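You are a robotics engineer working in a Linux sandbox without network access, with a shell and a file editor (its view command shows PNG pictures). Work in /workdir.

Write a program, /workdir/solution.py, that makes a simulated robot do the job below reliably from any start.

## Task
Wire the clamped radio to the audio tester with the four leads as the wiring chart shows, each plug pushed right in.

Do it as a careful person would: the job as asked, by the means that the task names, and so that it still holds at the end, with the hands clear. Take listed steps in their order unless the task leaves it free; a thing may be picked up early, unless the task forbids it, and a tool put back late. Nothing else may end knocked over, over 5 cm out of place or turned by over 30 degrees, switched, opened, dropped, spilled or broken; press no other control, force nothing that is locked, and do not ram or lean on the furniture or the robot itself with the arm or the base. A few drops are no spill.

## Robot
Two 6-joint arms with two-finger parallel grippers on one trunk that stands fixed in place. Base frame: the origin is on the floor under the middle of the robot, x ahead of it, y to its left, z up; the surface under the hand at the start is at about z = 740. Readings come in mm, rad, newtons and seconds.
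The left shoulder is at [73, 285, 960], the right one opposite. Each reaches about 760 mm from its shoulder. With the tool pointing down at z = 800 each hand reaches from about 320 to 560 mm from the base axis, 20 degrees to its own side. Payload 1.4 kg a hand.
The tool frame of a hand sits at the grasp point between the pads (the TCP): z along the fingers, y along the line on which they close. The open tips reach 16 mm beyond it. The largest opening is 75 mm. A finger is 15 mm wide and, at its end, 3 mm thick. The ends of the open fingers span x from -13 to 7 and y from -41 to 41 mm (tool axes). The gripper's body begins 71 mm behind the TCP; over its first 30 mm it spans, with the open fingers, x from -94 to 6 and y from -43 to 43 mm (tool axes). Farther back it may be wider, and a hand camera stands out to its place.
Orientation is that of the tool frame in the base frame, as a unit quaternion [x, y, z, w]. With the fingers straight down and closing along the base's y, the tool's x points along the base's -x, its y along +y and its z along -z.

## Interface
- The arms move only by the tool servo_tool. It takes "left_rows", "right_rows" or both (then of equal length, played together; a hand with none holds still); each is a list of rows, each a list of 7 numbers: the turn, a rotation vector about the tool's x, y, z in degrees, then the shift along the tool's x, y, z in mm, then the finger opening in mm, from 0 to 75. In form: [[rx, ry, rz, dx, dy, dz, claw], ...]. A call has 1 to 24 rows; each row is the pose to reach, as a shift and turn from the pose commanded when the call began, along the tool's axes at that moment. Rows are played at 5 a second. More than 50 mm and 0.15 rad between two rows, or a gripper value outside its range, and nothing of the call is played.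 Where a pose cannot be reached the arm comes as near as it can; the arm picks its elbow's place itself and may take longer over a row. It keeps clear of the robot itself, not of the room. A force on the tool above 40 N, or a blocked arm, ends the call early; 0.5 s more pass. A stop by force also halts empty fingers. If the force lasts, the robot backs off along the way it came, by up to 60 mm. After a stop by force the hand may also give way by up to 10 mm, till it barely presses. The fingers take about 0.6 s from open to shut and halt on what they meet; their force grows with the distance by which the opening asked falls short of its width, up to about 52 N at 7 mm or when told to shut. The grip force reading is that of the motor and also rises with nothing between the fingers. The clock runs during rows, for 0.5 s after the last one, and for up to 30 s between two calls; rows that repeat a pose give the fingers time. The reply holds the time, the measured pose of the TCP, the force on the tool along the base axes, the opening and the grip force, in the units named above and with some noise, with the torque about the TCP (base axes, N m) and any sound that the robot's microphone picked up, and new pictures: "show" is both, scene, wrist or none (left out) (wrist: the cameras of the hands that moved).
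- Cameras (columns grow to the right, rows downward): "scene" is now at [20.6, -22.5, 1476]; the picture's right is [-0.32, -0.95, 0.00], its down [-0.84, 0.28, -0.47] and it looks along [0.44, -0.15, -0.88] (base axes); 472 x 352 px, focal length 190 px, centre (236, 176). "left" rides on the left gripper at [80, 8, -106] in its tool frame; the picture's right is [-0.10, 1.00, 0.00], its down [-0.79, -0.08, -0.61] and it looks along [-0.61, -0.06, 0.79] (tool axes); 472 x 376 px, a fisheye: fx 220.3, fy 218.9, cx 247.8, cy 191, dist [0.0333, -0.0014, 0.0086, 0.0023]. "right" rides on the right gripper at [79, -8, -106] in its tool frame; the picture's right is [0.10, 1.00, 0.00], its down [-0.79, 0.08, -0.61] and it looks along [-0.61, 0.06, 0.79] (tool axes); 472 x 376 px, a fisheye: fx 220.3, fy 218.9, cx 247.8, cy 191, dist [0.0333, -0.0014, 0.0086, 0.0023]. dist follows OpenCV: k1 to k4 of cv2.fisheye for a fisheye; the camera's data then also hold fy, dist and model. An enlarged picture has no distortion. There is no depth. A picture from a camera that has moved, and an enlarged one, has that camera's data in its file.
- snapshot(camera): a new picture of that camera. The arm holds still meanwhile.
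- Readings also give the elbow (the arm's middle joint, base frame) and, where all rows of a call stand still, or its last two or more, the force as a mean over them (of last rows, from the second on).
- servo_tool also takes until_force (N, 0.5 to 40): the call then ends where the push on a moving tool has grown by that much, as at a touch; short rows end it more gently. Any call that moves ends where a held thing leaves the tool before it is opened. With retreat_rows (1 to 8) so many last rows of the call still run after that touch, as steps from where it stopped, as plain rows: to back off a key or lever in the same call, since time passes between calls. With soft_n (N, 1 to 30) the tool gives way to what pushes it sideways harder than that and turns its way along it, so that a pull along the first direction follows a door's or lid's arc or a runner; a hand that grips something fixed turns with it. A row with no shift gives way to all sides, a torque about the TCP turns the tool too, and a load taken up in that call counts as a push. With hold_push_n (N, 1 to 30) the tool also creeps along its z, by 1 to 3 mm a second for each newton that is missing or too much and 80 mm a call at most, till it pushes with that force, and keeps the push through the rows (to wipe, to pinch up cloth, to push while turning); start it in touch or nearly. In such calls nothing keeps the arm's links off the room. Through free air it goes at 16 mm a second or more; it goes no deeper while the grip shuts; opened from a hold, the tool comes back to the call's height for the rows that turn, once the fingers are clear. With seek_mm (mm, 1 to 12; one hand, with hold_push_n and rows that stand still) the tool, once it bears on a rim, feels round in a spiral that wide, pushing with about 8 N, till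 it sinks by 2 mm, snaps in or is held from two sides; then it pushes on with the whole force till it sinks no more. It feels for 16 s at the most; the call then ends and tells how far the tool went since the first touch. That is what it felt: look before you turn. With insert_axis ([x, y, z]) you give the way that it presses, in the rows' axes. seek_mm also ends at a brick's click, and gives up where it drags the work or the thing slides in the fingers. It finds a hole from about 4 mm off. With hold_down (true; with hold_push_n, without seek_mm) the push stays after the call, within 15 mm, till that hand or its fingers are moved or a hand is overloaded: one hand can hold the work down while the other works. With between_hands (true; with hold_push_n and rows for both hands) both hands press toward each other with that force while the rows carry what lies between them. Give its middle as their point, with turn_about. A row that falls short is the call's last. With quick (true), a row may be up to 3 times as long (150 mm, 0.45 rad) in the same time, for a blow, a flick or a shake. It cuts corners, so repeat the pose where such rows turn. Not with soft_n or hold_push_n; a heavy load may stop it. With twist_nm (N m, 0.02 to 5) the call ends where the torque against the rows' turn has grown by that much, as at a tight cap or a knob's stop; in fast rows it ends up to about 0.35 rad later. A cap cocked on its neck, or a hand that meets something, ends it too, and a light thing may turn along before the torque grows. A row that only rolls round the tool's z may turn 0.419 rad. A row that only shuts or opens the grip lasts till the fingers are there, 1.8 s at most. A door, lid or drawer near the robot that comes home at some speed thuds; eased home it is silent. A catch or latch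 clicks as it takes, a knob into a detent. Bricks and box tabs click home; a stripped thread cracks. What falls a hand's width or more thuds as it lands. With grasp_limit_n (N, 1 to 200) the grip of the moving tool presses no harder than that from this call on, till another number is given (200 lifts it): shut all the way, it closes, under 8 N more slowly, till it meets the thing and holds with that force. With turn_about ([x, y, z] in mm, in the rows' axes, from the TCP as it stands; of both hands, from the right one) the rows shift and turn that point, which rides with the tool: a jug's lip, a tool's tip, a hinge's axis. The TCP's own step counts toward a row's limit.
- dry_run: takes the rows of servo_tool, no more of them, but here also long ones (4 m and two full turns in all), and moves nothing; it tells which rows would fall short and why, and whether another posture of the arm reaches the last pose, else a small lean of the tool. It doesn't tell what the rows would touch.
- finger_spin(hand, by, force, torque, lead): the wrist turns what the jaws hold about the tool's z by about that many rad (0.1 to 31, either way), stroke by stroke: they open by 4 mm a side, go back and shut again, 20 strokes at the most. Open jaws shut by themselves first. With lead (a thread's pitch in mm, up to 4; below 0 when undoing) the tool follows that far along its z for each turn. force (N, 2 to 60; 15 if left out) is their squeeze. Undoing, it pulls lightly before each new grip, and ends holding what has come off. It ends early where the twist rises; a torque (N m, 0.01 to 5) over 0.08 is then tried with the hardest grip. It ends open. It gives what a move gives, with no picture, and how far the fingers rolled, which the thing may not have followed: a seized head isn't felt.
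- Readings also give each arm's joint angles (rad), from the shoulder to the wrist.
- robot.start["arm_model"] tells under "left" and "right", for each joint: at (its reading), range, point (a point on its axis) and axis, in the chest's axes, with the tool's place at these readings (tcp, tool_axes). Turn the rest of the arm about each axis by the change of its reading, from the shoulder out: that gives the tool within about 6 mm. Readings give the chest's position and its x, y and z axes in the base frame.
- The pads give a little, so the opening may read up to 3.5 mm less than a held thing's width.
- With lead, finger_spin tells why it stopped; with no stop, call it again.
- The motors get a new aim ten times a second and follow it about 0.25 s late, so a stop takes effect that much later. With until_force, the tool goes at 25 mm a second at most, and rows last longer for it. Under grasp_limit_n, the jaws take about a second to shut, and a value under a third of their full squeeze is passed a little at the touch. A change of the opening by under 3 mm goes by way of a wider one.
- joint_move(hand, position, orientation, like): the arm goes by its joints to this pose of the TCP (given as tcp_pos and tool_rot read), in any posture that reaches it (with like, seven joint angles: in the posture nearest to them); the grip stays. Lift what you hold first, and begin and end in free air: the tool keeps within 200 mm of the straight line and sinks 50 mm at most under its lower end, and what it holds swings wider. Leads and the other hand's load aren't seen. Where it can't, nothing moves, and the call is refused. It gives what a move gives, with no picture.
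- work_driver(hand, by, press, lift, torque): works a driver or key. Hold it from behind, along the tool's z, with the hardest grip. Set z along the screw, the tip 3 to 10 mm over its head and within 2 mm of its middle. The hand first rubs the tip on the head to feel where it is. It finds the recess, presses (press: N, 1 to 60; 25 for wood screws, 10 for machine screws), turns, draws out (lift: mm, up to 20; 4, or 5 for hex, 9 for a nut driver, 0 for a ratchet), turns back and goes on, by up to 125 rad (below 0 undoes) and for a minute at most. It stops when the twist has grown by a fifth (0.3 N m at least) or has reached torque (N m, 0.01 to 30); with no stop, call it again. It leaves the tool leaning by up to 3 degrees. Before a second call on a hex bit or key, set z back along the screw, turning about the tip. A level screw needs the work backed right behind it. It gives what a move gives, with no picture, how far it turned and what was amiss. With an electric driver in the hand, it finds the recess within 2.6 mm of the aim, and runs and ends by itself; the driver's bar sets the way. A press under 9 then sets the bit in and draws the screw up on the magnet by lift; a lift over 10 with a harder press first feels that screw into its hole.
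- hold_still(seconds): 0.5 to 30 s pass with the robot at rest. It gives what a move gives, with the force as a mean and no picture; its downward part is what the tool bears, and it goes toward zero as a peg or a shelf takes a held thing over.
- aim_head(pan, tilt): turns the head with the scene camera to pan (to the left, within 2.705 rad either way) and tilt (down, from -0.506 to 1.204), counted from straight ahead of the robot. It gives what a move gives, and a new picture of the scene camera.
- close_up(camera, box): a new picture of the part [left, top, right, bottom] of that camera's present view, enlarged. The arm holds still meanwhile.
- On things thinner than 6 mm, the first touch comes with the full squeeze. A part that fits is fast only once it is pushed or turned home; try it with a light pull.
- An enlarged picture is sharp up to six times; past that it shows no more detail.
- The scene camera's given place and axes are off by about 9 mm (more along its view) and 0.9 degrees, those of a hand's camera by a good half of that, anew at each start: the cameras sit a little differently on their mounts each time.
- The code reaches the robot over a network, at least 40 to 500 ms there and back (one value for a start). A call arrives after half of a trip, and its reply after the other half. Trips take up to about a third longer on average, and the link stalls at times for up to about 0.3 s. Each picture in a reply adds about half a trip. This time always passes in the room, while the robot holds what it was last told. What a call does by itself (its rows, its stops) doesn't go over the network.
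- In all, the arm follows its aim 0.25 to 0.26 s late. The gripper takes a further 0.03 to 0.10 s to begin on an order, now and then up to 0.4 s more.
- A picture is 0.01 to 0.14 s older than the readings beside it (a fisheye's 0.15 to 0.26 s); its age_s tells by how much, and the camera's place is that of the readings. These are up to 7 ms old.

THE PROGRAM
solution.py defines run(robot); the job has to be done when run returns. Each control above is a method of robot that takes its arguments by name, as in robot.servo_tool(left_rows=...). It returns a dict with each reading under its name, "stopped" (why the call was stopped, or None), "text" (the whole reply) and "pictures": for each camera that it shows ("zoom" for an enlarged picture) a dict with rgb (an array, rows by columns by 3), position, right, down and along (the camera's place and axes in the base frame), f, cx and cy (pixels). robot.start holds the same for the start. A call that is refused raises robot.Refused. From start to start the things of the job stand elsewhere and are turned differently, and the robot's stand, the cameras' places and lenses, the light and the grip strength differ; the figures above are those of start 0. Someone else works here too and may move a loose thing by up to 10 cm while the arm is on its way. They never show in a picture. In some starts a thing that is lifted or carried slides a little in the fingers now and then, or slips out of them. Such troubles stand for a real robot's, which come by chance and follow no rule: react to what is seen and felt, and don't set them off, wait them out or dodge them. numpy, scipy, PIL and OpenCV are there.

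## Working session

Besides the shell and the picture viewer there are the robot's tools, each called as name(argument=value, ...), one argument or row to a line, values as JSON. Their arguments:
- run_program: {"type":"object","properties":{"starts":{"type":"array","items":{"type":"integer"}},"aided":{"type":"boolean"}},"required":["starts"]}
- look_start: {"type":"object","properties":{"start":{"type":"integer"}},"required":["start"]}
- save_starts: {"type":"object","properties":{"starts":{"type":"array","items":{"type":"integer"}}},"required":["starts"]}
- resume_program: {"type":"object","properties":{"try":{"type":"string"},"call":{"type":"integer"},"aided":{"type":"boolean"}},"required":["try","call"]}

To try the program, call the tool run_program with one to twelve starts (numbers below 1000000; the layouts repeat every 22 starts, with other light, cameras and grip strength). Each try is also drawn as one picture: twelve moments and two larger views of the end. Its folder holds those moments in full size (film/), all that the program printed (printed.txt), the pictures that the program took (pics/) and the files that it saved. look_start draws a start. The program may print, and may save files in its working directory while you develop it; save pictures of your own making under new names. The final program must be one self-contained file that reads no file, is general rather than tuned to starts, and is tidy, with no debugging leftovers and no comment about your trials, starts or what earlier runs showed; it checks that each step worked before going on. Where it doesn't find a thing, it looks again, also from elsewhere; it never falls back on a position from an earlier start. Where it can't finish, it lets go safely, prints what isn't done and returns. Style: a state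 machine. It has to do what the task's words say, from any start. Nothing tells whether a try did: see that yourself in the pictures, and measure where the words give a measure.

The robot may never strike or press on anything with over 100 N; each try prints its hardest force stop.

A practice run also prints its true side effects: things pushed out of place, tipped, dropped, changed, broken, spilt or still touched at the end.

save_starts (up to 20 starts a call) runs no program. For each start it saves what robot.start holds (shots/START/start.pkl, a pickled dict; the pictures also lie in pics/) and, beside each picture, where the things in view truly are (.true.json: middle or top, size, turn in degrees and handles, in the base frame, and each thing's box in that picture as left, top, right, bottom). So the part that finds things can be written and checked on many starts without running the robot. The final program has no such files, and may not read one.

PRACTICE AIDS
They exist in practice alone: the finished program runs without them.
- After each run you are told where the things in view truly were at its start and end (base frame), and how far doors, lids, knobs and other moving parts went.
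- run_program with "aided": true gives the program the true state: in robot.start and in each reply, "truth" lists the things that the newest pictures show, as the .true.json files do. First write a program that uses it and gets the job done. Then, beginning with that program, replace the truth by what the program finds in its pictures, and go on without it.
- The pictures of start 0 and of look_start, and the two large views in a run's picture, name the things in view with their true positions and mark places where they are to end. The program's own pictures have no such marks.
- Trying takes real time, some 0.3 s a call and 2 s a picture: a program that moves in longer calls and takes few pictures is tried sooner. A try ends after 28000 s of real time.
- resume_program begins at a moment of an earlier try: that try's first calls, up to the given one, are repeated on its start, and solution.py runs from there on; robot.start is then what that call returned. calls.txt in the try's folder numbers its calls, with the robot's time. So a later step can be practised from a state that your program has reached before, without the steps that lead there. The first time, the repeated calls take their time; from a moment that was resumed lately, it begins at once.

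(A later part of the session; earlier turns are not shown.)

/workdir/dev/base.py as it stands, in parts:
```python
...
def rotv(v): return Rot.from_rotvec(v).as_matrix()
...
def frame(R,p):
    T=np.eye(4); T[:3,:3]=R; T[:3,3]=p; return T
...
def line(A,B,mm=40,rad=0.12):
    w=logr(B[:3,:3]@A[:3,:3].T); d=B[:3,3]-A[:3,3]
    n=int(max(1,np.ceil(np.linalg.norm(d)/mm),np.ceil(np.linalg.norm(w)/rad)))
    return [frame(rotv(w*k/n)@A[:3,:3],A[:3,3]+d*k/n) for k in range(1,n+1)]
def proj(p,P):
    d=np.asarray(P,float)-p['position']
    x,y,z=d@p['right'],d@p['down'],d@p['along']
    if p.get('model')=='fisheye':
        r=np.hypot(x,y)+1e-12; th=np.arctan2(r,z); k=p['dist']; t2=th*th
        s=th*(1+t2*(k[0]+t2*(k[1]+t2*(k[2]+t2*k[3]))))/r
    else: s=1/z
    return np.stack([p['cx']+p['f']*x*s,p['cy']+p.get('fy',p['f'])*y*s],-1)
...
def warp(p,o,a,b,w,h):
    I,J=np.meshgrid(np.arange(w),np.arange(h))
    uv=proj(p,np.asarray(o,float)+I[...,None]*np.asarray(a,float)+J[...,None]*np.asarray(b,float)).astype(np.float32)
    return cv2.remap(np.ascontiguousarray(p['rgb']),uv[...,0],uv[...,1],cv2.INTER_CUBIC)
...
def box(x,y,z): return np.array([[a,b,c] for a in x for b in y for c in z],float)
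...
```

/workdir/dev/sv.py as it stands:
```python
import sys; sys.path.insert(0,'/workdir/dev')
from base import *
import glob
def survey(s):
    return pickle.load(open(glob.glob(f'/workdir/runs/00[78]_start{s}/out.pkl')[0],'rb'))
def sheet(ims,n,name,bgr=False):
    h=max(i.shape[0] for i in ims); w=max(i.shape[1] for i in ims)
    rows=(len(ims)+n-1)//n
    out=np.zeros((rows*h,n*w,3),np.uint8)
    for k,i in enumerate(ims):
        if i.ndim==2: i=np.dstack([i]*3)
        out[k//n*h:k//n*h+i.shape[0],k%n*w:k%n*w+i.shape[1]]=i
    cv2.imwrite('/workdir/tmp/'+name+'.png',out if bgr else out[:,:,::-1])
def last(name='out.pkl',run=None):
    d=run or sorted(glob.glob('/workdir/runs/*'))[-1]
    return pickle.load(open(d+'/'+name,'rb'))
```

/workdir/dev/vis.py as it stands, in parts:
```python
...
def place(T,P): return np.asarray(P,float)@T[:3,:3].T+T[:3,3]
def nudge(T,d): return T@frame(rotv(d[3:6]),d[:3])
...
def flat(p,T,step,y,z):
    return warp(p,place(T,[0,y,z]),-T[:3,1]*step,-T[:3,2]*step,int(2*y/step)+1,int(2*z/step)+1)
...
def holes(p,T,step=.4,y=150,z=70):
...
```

View /workdir/tmp/a.png

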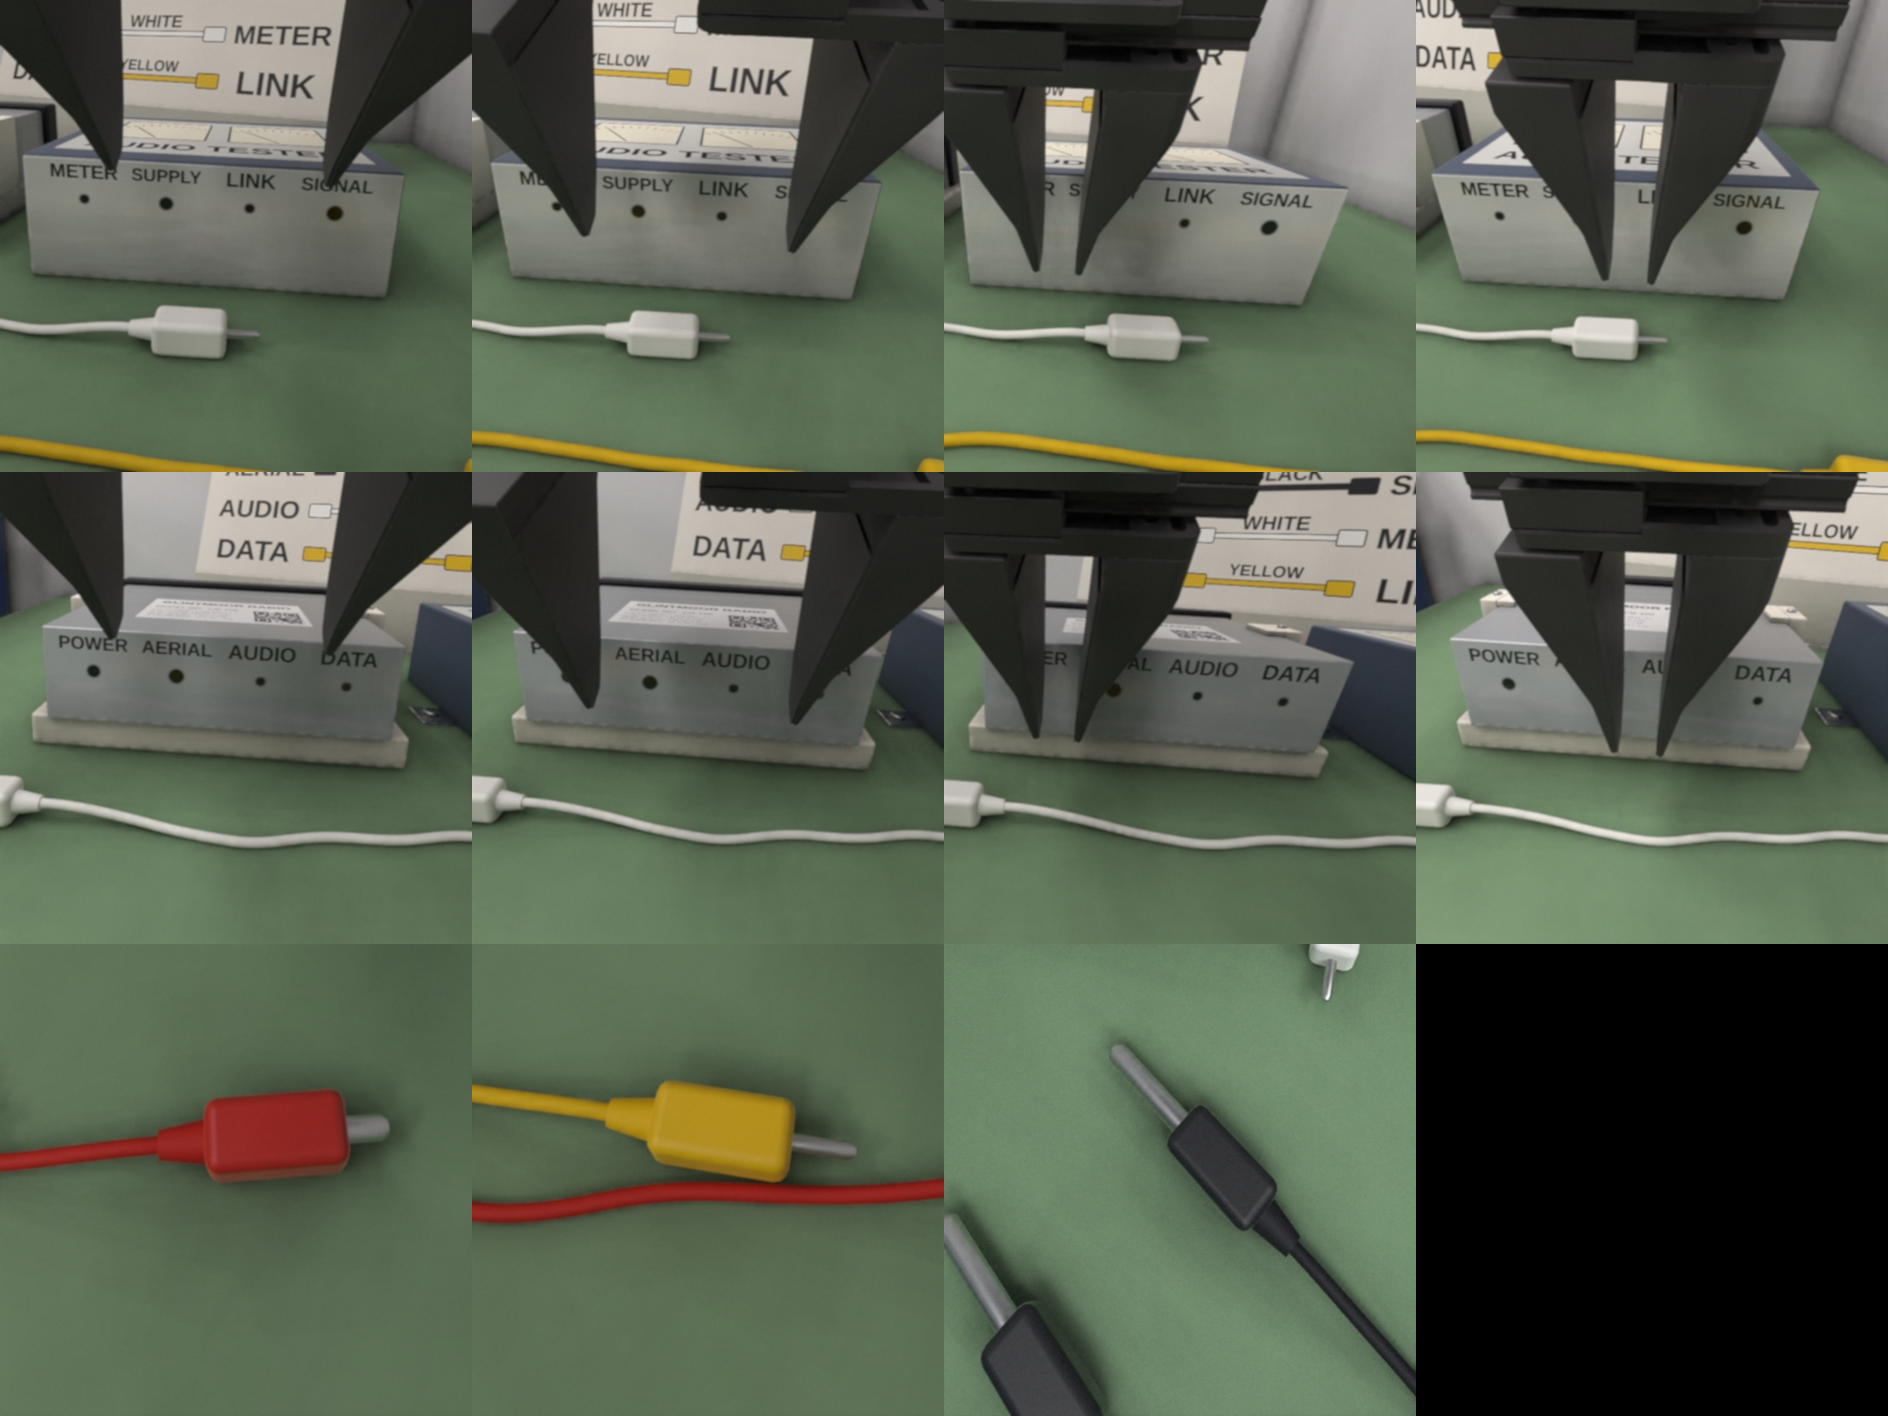

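```bash
cd /workdir; cat > tmp/t.py <<'EOF'
import sys; sys.path.insert(0,'dev')
from sv import *
from vis import *
HY=np.array([[0,y,0] for y in (63,21,-21,-63.)])
res={'radio':[],'tester':[]}; TT={}
for s in range(22):
    o=survey(s); yl,yr,xf=o['table']
    for tag in res:
        p=o[tag]
        T=frame(np.eye(3),[xf+262,yl-(288 if tag=='radio' else 548),778 if tag=='radio' else 790])
        H=holes(p,T)
        if H is None: print(s,tag,'none'); continue
        uvh=proj(p,place(T,H[:,:3]))
        f=lambda x:(proj(p,place(nudge(T,np.r_[x[:3],0,0,x[3]]),HY))-uvh).ravel()
        x=least_squares(f,np.zeros(4)).x; T=nudge(T,np.r_[x[:3],0,0,x[3]]); TT[s,tag]=T
        res[tag].append([T[0,3]-xf,T[1,3]-yl,T[2,3],np.degrees(x[3])])
for k,v in res.items(): print(k,np.mean(v,0),np.std(v,0))
print('rel',np.mean(np.array(res['radio'])-res['tester'],0),np.std(np.array(res['radio'])-res['tester'],0))
ims=[]
o=survey(3)
for tag,p,z in (('radio',o['tiles'][2],22),('radio',o['tiles'][2],-27),('tester',o['over'],22),('tester',o['over'],-44)):
    T=TT[3,tag]; im=warp(p,place(T,[220,140,z]),-T[:3,1]*.6,-T[:3,0]*.6,467,420)
    for x in range(-20,220,20): cv2.line(im,(0,int((220-x)/.6)),(467 if x%100==0 else 12,int((220-x)/.6)),(255,255,0))
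    for y in range(-140,140,20): cv2.line(im,(int((140-y)/.6),0),(int((140-y)/.6),420 if y%100==0 else 12),(255,255,0))
    ims.append(im)
o=last(run='runs/011_start1'); V=[v['z'] for v in o['views'] if v['tag'] in res]
for p,T in ((V[0],frame(rotv(np.radians([-1.05,-1.14,.71])),[461.4,-207.5,793.4])),(V[5],frame(rotv(np.radians([-.18,-.99,.29])),[459.1,47.3,794.3]))):
    T[:3,3]=p['position']+(T[:3,3]-p['position'])*42/44
    im=flat(p,T,.45,104,60)
    for z in range(-60,60,10): cv2.line(im,(0,int((60-z)/.45)),(467 if z==0 else 20,int((60-z)/.45)),(255,255,0))
    ims.append(im)
sheet(ims,4,'a')
EOF
python3 tmp/t.py
```

```text
radio [ 253.763 -286.668  784.792   -0.12 ] [2.814 2.924 7.062 0.748]
tester [ 254.25  -536.877  783.275   -0.095] [3.358 3.089 9.205 0.741]
rel [ -0.487 250.209   1.518  -0.025] [2.102 0.842 4.802 0.017]
```

View /workdir/tmp/a.png

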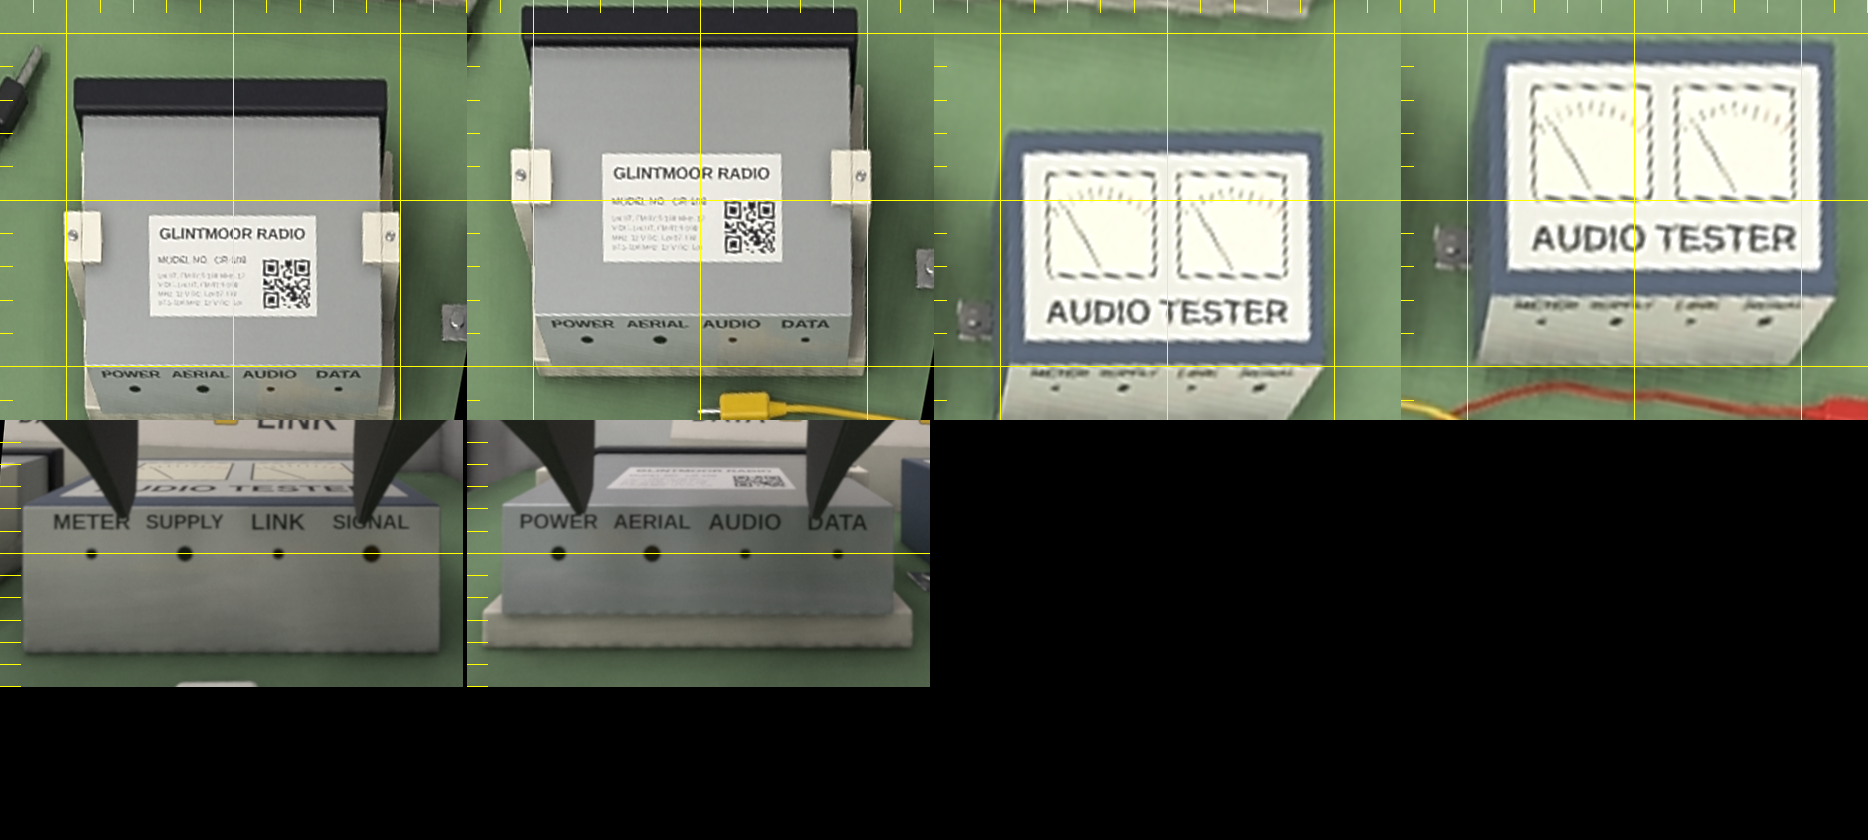

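```bash
cd /workdir; mkdir -p dev/parts; cat > dev/parts/10_geometry.py <<'EOF'
# ---------------------------------------------------------------- geometry

def unit(v):
    v = np.asarray(v, float)
    return v / (np.linalg.norm(v, axis=-1, keepdims=True) + 1e-12)


def turn(vector):
    return Rotation.from_rotvec(vector).as_matrix()


def turn_of(matrix):
    return Rotation.from_matrix(matrix).as_rotvec()


def pose(position=(0, 0, 0), rotation=None):
    T = np.eye(4)
    T[:3, 3] = position
    if rotation is not None:
        T[:3, :3] = rotation
    return T


def level_pose(position, yaw):
    return pose(position, turn([0, 0, yaw]))


def heading(T):
    return float(np.arctan2(T[1, 0], T[0, 0]))


def wrap(angle):
    return (angle + np.pi) % (2 * np.pi) - np.pi


def place(T, points):
    return np.asarray(points, float) @ T[:3, :3].T + T[:3, 3]


def nudged(T, step):
    """T shifted by step[:3] and turned by step[3:], in its own axes."""
    return T @ pose(step[:3], turn(step[3:6]))


def shifted(T, offset):
    return pose(offset) @ T


def apart(A, B):
    """Distance and angle between two poses."""
    return np.linalg.norm(A[:3, 3] - B[:3, 3]), np.linalg.norm(turn_of(A[:3, :3].T @ B[:3, :3]))


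def corners(xs, ys, zs):
    return np.array(list(product(xs, ys, zs)), float)


def straight(A, B, stride=40.0):
    """Poses along the straight way from A to B, without A."""
    spin, way = turn_of(B[:3, :3] @ A[:3, :3].T), B[:3, 3] - A[:3, 3]
    n = int(max(1, np.ceil(np.linalg.norm(way) / stride), np.ceil(np.linalg.norm(spin) / 0.11)))
    return [pose(A[:3, 3] + way * k / n, turn(spin * k / n) @ A[:3, :3]) for k in range(1, n + 1)]


def box_gap(points, low, high):
    """Signed distance of points from an axis-parallel box."""
    d = np.maximum(np.asarray(low) - points, points - np.asarray(high))
    return np.linalg.norm(np.maximum(d, 0), axis=-1) + np.minimum(d.max(-1), 0)

EOF
cat > dev/parts/20_view.py <<'EOF'
# ---------------------------------------------------------------- pictures

class View:
    """A picture with its camera; `offset` corrects the camera's given place."""

    def __init__(self, picture, offset=(0, 0, 0)):
        self.rgb = np.ascontiguousarray(picture["rgb"])
        self.origin = np.asarray(picture["position"], float) + offset
        self.axes = np.array([picture["right"], picture["down"], picture["along"]], float)
        self.focal = np.array([picture["f"], picture.get("fy", picture["f"])], float)
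        self.centre = np.array([picture["cx"], picture["cy"]], float) - 0.5
        self.dist = picture["dist"] if picture.get("model") == "fisheye" else None
        self.size = np.array(self.rgb.shape[1::-1])
        self.image = cv2.GaussianBlur(self.rgb.astype(np.float32), (0, 0), 0.7)

    def _stretch(self, angle):
        return 1 + sum(k * angle ** (2 * n + 2) for n, k in enumerate(self.dist))

    def project(self, points):
        c = (np.asarray(points, float) - self.origin) @ self.axes.T
        if self.dist is None:
            return self.centre + self.focal * c[..., :2] / np.maximum(c[..., 2:], 1e-3)
        r = np.linalg.norm(c[..., :2], axis=-1, keepdims=True) + 1e-9
        angle = np.arctan2(r, c[..., 2:])
        return self.centre + self.focal * c[..., :2] / r * angle * self._stretch(angle)

    def ray(self, pixels):
        xy = (np.asarray(pixels, float) - self.centre) / self.focal
        z = np.ones_like(xy[..., :1])
        if self.dist is not None:
            r = angle = np.linalg.norm(xy, axis=-1, keepdims=True) + 1e-9
            for _ in range(8):
                angle = r / self._stretch(angle)
            xy, z = xy / r * np.sin(angle), np.cos(angle)
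        return unit(np.concatenate([xy, z], -1) @ self.axes)

    def on_level(self, pixels, z):
        ray = self.ray(pixels)
        return self.origin + ray * (z - self.origin[2]) / ray[..., 2:]

    def sees(self, points, border=0):
        pixels = self.project(points)
        return ((pixels >= border) & (pixels <= self.size - 1 - border)).all(-1)

    def colours(self, points):
        """The picture's colours at a grid of points in space."""
        return pick(self.rgb, self.project(points), cv2.INTER_CUBIC)


def pick(image, pixels, how=cv2.INTER_LINEAR):
    grid = np.asarray(pixels, np.float32).reshape(-1, pixels.shape[-2], 2)
    values = cv2.remap(image, grid[..., 0], grid[..., 1], how, borderMode=cv2.BORDER_REPLICATE)
    return values.reshape(pixels.shape[:-1] + image.shape[2:])


def ramp(value, low, high):
    return np.clip((value - low) / (high - low), 0, 1)


def disc(radius):
    return cv2.getStructuringElement(cv2.MORPH_ELLIPSE, (2 * int(radius) + 1,) * 2)


def greenish(rgb):
    r, g, b = np.moveaxis(rgb.astype(np.float32), -1, 0)
    return (g > 1.1 * r) & (g > 1.1 * b) & (g > 40)


def mat_colour(rgb):
    green = greenish(rgb)
    return np.median(rgb[green], 0) if green.sum() > 200 else np.array(MAT_RGB)


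def colour_maps(rgb, mat):
    """How much each pixel looks like each lead, and like the mat, whose colour sets the white balance."""
    log = np.log((rgb.astype(np.float32) + 4) / (mat + 4).astype(np.float32))
    light = log[..., 1]
    red = log[..., 0] - light + np.log(MAT_RGB[0] / MAT_RGB[1])
    blue = log[..., 2] - light + np.log(MAT_RGB[2] / MAT_RGB[1])
    grey = ramp(red, -0.2, -0.1) * ramp(red, 0.35, 0.2) * ramp(blue, -0.3, -0.15) * ramp(blue, 0.45, 0.3)
    return {"red": ramp(red, 0.25, 0.6) * ramp(blue, -0.6, -0.35),
            "yellow": ramp(blue, -0.45, -0.8) * ramp(red, -0.15, 0) * ramp(red, 0.75, 0.5),
            "white": grey * ramp(light, -0.35, 0.0),
            "black": ramp(light, -0.5, -0.9) * ramp(red, -0.34, -0.2) * ramp(red, 0.4, 0.2) * ramp(blue, -0.6, -0.35),
            "mat": ramp(red, -0.1, -0.2) * ramp(blue, -0.1, -0.2)}


def ink(rgb, width):
    """How much darker than their surroundings marks up to `width` pixels wide are."""
    grey = cv2.GaussianBlur(rgb.astype(np.float32).mean(2), (0, 0), 0.8)
    paper = cv2.morphologyEx(grey, cv2.MORPH_CLOSE, np.ones((width, width), np.uint8))
    return 1 - (grey + 4) / (cv2.blur(paper, (5, 5)) + 4)


def edge_points(view, points, outward, reach):
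    """The strongest colour step across a model's outline, within `reach` pixels of each of its points.

    Gives the steps' pixels, the outline's normals in the picture, and the steps' heights."""
    pixels = view.project(points)
    along = unit(view.project(points + np.cross(outward, unit(points - view.origin))) - pixels)
    normal = along[:, ::-1] * [1, -1]
    steps = np.arange(-reach - 1.5, reach + 1.6, 0.5)
    line = pixels[:, None] + steps[:, None] * normal[:, None]
    profile = sum(pick(view.image, line + side * along[:, None]) for side in (-2, 0, 2)) / 3
    rise, steps = np.linalg.norm(profile[:, 4:] - profile[:, :-4], axis=2), steps[2:-2]
    best = np.argmax((rise * np.exp(-0.5 * (steps / reach) ** 2))[:, 1:-1], 1) + 1
    before, top, after = (rise[np.arange(len(best)), best + k] for k in (-1, 0, 1))
    found = steps[best] + 0.5 * np.clip(0.5 * (before - after) / np.minimum(before - 2 * top + after, -1e-6), -1, 1)
    return pixels + found[:, None] * normal, normal, top * view.sees(points, 3)


def settle(T, misfit, prior=None, spread=None):
    """The pose near T with the least misfit(pose), heeding outliers little; `spread` ties it to `prior`."""
    def tie(X):
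        D = inv(prior) @ X
        return np.r_[D[:3, 3], turn_of(D[:3, :3])] / spread

    for _ in range(4):
        error = misfit(T)
        weight = 1 / np.sqrt(1 + error ** 2)
        probes = [nudged(T, step) for step in np.eye(6) * 1e-4]
        slope = np.array([misfit(X) - error for X in probes]).T * weight[:, None] / 1e-4
        error = error * weight
        if prior is not None:
            slope = np.vstack([slope, np.array([tie(X) - tie(T) for X in probes]).T / 1e-4])
            error = np.r_[error, tie(T)]
        T = nudged(T, -np.linalg.lstsq(slope, error, rcond=None)[0])
    return T

EOF
cat > dev/parts/00_head.py <<'EOF'
"""Wire the clamped radio to the audio tester as the wiring chart shows.

Lengths are in mm and angles in rad. A pose is a 4 x 4 matrix in the base frame. A plug's frame sits in the
middle of its body with x along the pin; a panel's frame sits in the middle of its row of sockets with x into
the unit.
"""
from itertools import combinations, product

import cv2
import numpy as np
from numpy.linalg import inv
from scipy.optimize import linear_sum_assignment
from scipy.spatial.transform import Rotation

BENCH_Z = 740.0
MAT_RGB = (112.0, 150.0, 112.0)
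COLOURS = ("red", "yellow", "white", "black")

PLUG_HALF = np.array([15.0, 7.5, 7.5])
PLUG_ROUNDING = 2.5
PLUG_Z = BENCH_Z + PLUG_HALF[2]
SLEEVE = 10.0
PIN_LENGTH = {"red": 10.0, "yellow": 14.0, "white": 14.0, "black": 30.0}
PIN_RADIUS = {"red": 2.75, "yellow": 1.75, "white": 1.75, "black": 3.15}

SOCKETS = np.array([[0.0, y, 0.0] for y in (63, 21, -21, -63)])
SOCKET_Z = BENCH_Z + 44.0
LABEL_Z = 14.3
FACE = {"radio": (88.4, -27.5, 21.7), "tester": (93.8, -44.6, 21.7)}        # half width, foot, top
HOUSING = {"radio": ((-4, -101, -45), (175, 101, 27)), "tester": ((0, -95, -45), (141, 95, 23))}

EOF
cat > dev/parts/30_scene.py <<'EOF'
# ---------------------------------------------------------------- the bench, seen from the head

class Bench:
    """The mat's outline, and a grid over it for pictures as from straight above."""
    CELL = 1.5

    def __init__(self, front, back, right, left):
        self.front, self.back, self.right, self.left = front, back, right, left
        self.xs = np.arange(min(back, front + 600), front - 40, -self.CELL)
        self.ys = np.arange(left + 40, right - 40, -self.CELL)

    def grid(self, z):
        x, y = np.meshgrid(self.xs, self.ys, indexing="ij")
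        return np.dstack([x, y, np.full_like(x, z)])

    def cells(self, points):
        points = np.asarray(points, float)
        return np.stack([self.ys[0] - points[..., 1], self.xs[0] - points[..., 0]], -1) / self.CELL

    def inside(self, points):
        """How far points lie within the mat's outline."""
        return -box_gap(np.asarray(points, float)[..., :2], (self.front, self.right), (self.back, self.left))


def find_bench(view):
    x, y = np.meshgrid(np.arange(100.0, 1100, 3), np.arange(-900.0, 700, 3), indexing="ij")
    points = np.dstack([x, y, np.full_like(x, BENCH_Z)])
    green = greenish(view.colours(points)) & view.sees(points)
    rows, columns = np.nonzero(green.sum(1) > 60)[0], np.nonzero(green.sum(0) > 40)[0]
    if len(rows) < 100 or len(columns) < 150:
        return None
    return Bench(x[rows[0], 0], x[rows[-1], 0], y[0, columns[0]], y[0, columns[-1]])


def find_units(view, bench):
    """Rough panel poses: the two notches that the units cut into the free mat, the left one first."""
    points = bench.grid(BENCH_Z)
    other = ~greenish(view.colours(points)) & (bench.inside(points) > 25) & view.sees(points)
    other = cv2.morphologyEx(other.astype(np.uint8), cv2.MORPH_OPEN, np.ones((41, 61), np.uint8))
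    reach = np.where(other.any(0), (other[::-1] > 0).argmax(0), len(other))
    count, labels = cv2.connectedComponents((reach < reach.min() + 25).astype(np.uint8)[None])
    spans = [np.nonzero(labels[0] == k)[0] for k in range(1, count)]
    return [pose([bench.xs[-1] + bench.CELL * np.median(reach[span]), bench.ys[span].mean(), SOCKET_Z])
            for span in spans if 150 < len(span) * bench.CELL < 260]


def face_grid(panel, cell, half_width, low, high):
    y, z = np.meshgrid(np.arange(half_width, -half_width - 1e-6, -cell), np.arange(high, low - 1e-6, -cell))
    return place(panel, np.dstack([0 * y, y, z]))


def find_holes(view, panel):
    """Pixels of four evenly spaced holes in a row near the supposed panel, from left to right, or None."""
    cell = 0.4
    points = face_grid(panel, cell, 130, -60, 60)
    dark = ink(view.colours(points), int(13 / cell))
    count, labels, boxes, _ = cv2.connectedComponentsWithStats((dark > 0.35).astype(np.uint8))
    spots = []
    for k in range(1, count):
        width, height, area = boxes[k, 2] * cell, boxes[k, 3] * cell, boxes[k, 4] * cell ** 2
        if 3 < width < 11 and 2.5 < height < 11 and 0.6 < width / height < 1.6 and area > 0.62 * width * height:
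            spot = cv2.dilate((labels == k).astype(np.uint8), disc(2))
            rim = cv2.dilate(spot, disc(4)) > spot
            if (dark[rim] > 0.3).mean() < 0.02:
                spots.append(np.average(points[spot > 0], 0, np.clip(dark[spot > 0] - 0.15, 0, 0.3)))
    spots = sorted(spots, key=lambda spot: -spot @ panel[:3, 1])[:24]
    rows = [np.array(row) for row in combinations(spots, 4)]
    rows = [row for row in rows if 33 < np.linalg.norm(row[3] - row[0]) / 3 < 54 and abs(row[3, 2] - row[0, 2]) < 30]
    uneven = [np.abs(np.diff(row, 2, axis=0)).max() for row in rows]
    return view.project(rows[int(np.argmin(uneven))]) if rows and min(uneven) < 4 else None


def top_view(views, bench):
    """The bench as from straight above, pieced together from several pictures."""
    points = bench.grid(PLUG_Z)
    rgb, best = np.zeros(points.shape, np.uint8), np.zeros(points.shape[:2])
    for view in views:
        pixels = view.project(points)
        worth = np.clip(np.minimum(pixels, view.size - 1 - pixels).min(-1), 0, 30) * view.focal[0]
        better = worth > best
        tile = view.colours(points)
        tile = np.clip(tile * np.array(MAT_RGB) / mat_colour(tile[worth > 0]), 0, 255)
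        rgb[better], best[better] = tile[better], worth[better]
    return rgb, best > 0


def plug_stencil(colour, yaw, cell):
    """Weights that favour a body with its cable behind it, and nothing of the same colour around it."""
    reach = int(42 / cell)
    y, x = np.meshgrid(*[np.arange(reach, -reach - 1, -1) * cell] * 2)
    ahead, aside = x * np.cos(yaw) + y * np.sin(yaw), np.abs(y * np.cos(yaw) - x * np.sin(yaw))
    body = (np.abs(ahead) < 15) & (aside < 7)
    tail = (ahead < -17) & (ahead > -34) & (aside < 2.5)
    beside = (ahead < 26) & (ahead > -30) & (aside < 17) & ((aside > 11) | (ahead > 20) & (aside > 4)
                                                            | (ahead < -20) & (aside > 6.5))
    beyond = (ahead > 18) & (ahead < 38) & (aside < 3) & ((colour != "white") | (ahead > 30))
    parts = ((body, 0.85), (tail, 0.15), (beside, -0.6), (beyond, -0.1))
    return sum(part * weight / part.sum() for part, weight in parts).astype(np.float32)


class Layout:
    """What lies where on the bench at one moment: each lead's pixels and plugs."""

    def __init__(self, views, bench, panels):
        self.bench = bench
        self.rgb, seen = top_view(views, bench)
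        hidden = np.zeros(seen.shape, np.uint8)
        for name, panel in panels.items():
            low, high = HOUSING[name]
            outline = views[0].on_level(views[0].project(place(panel, corners(*zip(low, high)))), PLUG_Z)
            cv2.fillConvexPoly(hidden, cv2.convexHull(np.round(bench.cells(outline)).astype(np.int32)), 1)
        self.seen = seen & (hidden == 0) & (bench.inside(bench.grid(PLUG_Z)) > -8)
        maps = colour_maps(self.rgb, np.array(MAT_RGB))
        wide = cv2.dilate(cv2.erode((maps["mat"] < 0.5).astype(np.uint8) * self.seen, disc(16)), disc(18)) > 0
        self.seen &= ~wide
        self.maps = {colour: (maps[colour] * self.seen).astype(np.float32) for colour in COLOURS}
        self.plugs = {colour: self._plugs(colour) for colour in COLOURS}

    def _plugs(self, colour):
        """Up to four likely plugs of one colour as (score, pose), the likeliest first."""
        yaws = np.radians(np.arange(0, 360, 6))
        scores = np.array([cv2.filter2D(self.maps[colour], -1, plug_stencil(colour, yaw, self.bench.CELL),
                                        borderType=cv2.BORDER_CONSTANT) for yaw in yaws])
        best, found = scores.max(0), []
        while len(found) < 4 and best.max() > 0.4:
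            row, column = np.unravel_index(best.argmax(), best.shape)
            found.append((float(best.max()), level_pose([self.bench.xs[row], self.bench.ys[column], PLUG_Z],
                                                        wrap(yaws[scores[:, row, column].argmax()]))))
            cv2.circle(best, (int(column), int(row)), 9, 0, -1)
        return found

EOF
cat > dev/build.sh <<'EOF'
#!/bin/bash
cd /workdir; python3 - "$@" <<'PY'
import glob,sys
src='\n'.join(open(f).read().rstrip('\n')+'\n\n' for f in sorted(glob.glob('dev/parts/*.py'))).rstrip('\n')+'\n'
open('dev/sol.py','w').write(src)
for f in sys.argv[1:]: src+='\n\n'+open(f).read()
open('solution.py','w').write(src)
PY
EOF
chmod +x dev/build.sh; dev/build.sh
cat > tmp/t.py <<'EOF'
import sys; sys.path.insert(0,'dev')
from sv import survey,sheet
from sol import *
import time
ims=[]
for s in range(22):
    o=survey(s); v=View(o['full']); b=find_bench(v); ov=View(o['over'])
    u=find_units(ov,b); panels={}
    for name,T in zip(('radio','tester'),u):
        z=View(o[name]); h=find_holes(z,T)
        P=z.on_level(h,SOCKET_Z); panels[name]=pose(P.mean(0))
    t=time.time(); L=Layout([ov]+[View(t) for t in o['tiles']],b,panels); t=time.time()-t
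    msg=f"{s} {[int(x) for x in (b.front,b.back,b.right,b.left)]} {[(panels[n][:2,3]-T[:2,3]).round().tolist() for n,T in zip(panels,u)]} {t:.1f}s "
    im=L.rgb.copy(); im[~L.seen]//=3
    for c in COLOURS:
        tr=[(np.array(t['centre']),np.radians(t['yaw']+90)) for t in o['truth'] if t['name']==c+' plug']
        msg+=' |'+c[0]
        for sc,T in L.plugs[c]:
            k=min(tr,key=lambda t:np.linalg.norm(t[0]-T[:3,3]))
            msg+=f" {sc:.2f}/{np.linalg.norm(k[0]-T[:3,3]):.0f}/{np.degrees(wrap(k[1]-heading(T))):.0f}"
            a,e=b.cells(place(T,[[0,0,0],[30,0,0]])).astype(int); cv2.arrowedLine(im,tuple(map(int,a)),tuple(map(int,e)),(255,0,255),1)
    print(msg); ims.append(im)
sheet([ims[i] for i in (4,10,11,12,14,17)],3,'a')
EOF
python3 tmp/t.py
```

```text
0 [193, 898, -603, 219] [[-5.0, 1.0], [-1.0, 17.0]] 3.0s  |r 0.97/3/-0 0.72/17/-174 0.60/11/6 0.48/29/174 |y 1.00/6/-2 0.99/6/-2 0.80/11/172 0.73/21/-170 |w 1.00/7/-1 0.96/8/0 0.80/10/173 0.71/21/-180 |b 0.92/10/3 0.90/10/3 0.82/729/-141 0.81/760/117
1 [196, 895, -489, 330] [[-4.0, -1.0], [-27.0, 14.0]] 2.8s  |r 0.98/7/-4 0.97/9/2 0.79/21/170 0.73/8/-172 |y 1.00/7/2 1.00/10/2 0.77/25/170 0.76/9/-166 |w 1.00/9/1 0.98/5/1 0.76/22/-173 0.74/10/-173 |b 0.87/290/-27 0.87/185/-27 0.87/199/-27 0.86/172/-27
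2 [196, 907, -546, 288] [[-4.0, -20.0], [-1.0, 42.0]] 3.0s  |r 1.00/6/-2 0.99/9/4 0.81/9/172 0.76/5/-176 |y 0.99/4/-2 0.99/3/-1 0.83/12/172 0.77/12/-169 |w 0.99/6/0 0.97/379/-90 0.96/5/-4 0.92/371/90 |b 0.90/15/-0 0.87/740/37 0.87/13/1 0.80/187/156
3 [193, 892, -483, 327] [[-4.0, -2.0], [-0.0, 13.0]] 2.9s  |r 0.99/3/2 0.99/11/2 0.76/11/-172 0.74/24/170 |y 1.00/2/2 1.00/15/1 0.76/29/169 0.75/14/2 |w 0.99/9/-1 0.98/2/-1 0.86/320/-91 0.84/310/89 |b 0.91/9/1 0.91/8/-5 0.82/169/-29 0.81/181/-29
4 [193, 877, -576, 231] [[-5.0, 1.0], [-28.0, 17.0]] 2.9s  |r 0.98/9/3 0.84/20/-3 0.71/10/-171 0.68/34/165 |y 1.00/9/-2 1.00/13/-3 0.80/27/171 0.73/12/172 |w 0.98/10/-2 0.98/14/-2 0.88/387/-92 0.85/375/88 |b 0.91/16/-1 0.91/18/-1 0.80/797/125 0.79/784/-55
5 [241, 946, -651, 174] [[-7.0, 4.0], [nan, nan]] 2.8s  |r 0.99/5/-0 0.98/11/0 0.84/5/168 0.73/17/168 |y 0.99/6/1 0.98/5/4 0.83/10/169 0.74/19/-170 |w 0.99/6/0 0.98/7/-2 0.81/9/172 0.79/392/-56 |b 0.88/10/1 0.88/11/1 0.83/736/97 0.82/671/61
6 [196, 877, -546, 273] [[-4.0, -0.0], [-0.0, 11.0]] 2.9s  |r 0.99/6/3 0.98/11/-3 0.78/13/165 0.73/19/-171 |y 0.99/11/-1 0.99/8/-1 0.81/14/167 0.74/22/-169 |w 0.97/7/-6 0.96/9/0 0.90/235/-78 0.82/232/84 |b 0.92/20/-3 0.91/215/-153 0.91/21/-3 0.87/85/27
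7 [244, 931, -618, 192] [[-3.0, 0.0], [-0.0, 17.0]] 2.8s  |r 0.97/17/2 0.71/7/-172 0.59/31/-4 0.49/11/176 |y 1.00/20/0 1.00/17/0 0.82/34/168 0.76/5/174 |w 0.97/20/-2 0.95/16/4 0.78/33/166 0.70/8/178 |b 0.92/19/-1 0.91/19/-1 0.76/27/173 0.75/27/173
8 [220, 907, -561, 246] [[-6.0, -1.0], [-2.0, 15.0]] 2.8s  |r 0.98/38/-1 0.98/33/-1 0.77/51/173 0.72/25/-169 |y 0.99/36/-1 0.99/34/-1 0.79/47/173 0.77/26/-169 |w 1.00/33/4 0.98/34/-2 0.79/45/-176 0.75/332/-86 |b 0.95/711/-135 0.85/613/87 0.84/710/51 0.83/28/3
9 [205, 904, -501, 321] [[-6.0, -1.0], [-29.0, 12.0]] 2.8s  |r 0.99/14/-4 0.98/7/-4 0.79/12/170 0.72/19/170 |y 1.00/14/-3 1.00/12/3 0.83/12/171 0.74/22/-171 |w 0.98/13/-5 0.97/9/1 0.95/306/-95 0.88/298/73 |b 0.93/129/-158 0.91/7/-2 0.87/9/-2 0.83/116/-158/workdir/dev/sol.py:343: RuntimeWarning: invalid value encountered in cast
  cv2.fillConvexPoly(hidden, cv2.convexHull(np.round(bench.cells(outline)).astype(np.int32)), 1)
Traceback (most recent call last):
  File "/workdir/tmp/t.py", line 19, in <module>
    k=min(tr,key=lambda t:np.linalg.norm(t[0]-T[:3,3]))
ValueError: min() iterable argument is empty
```

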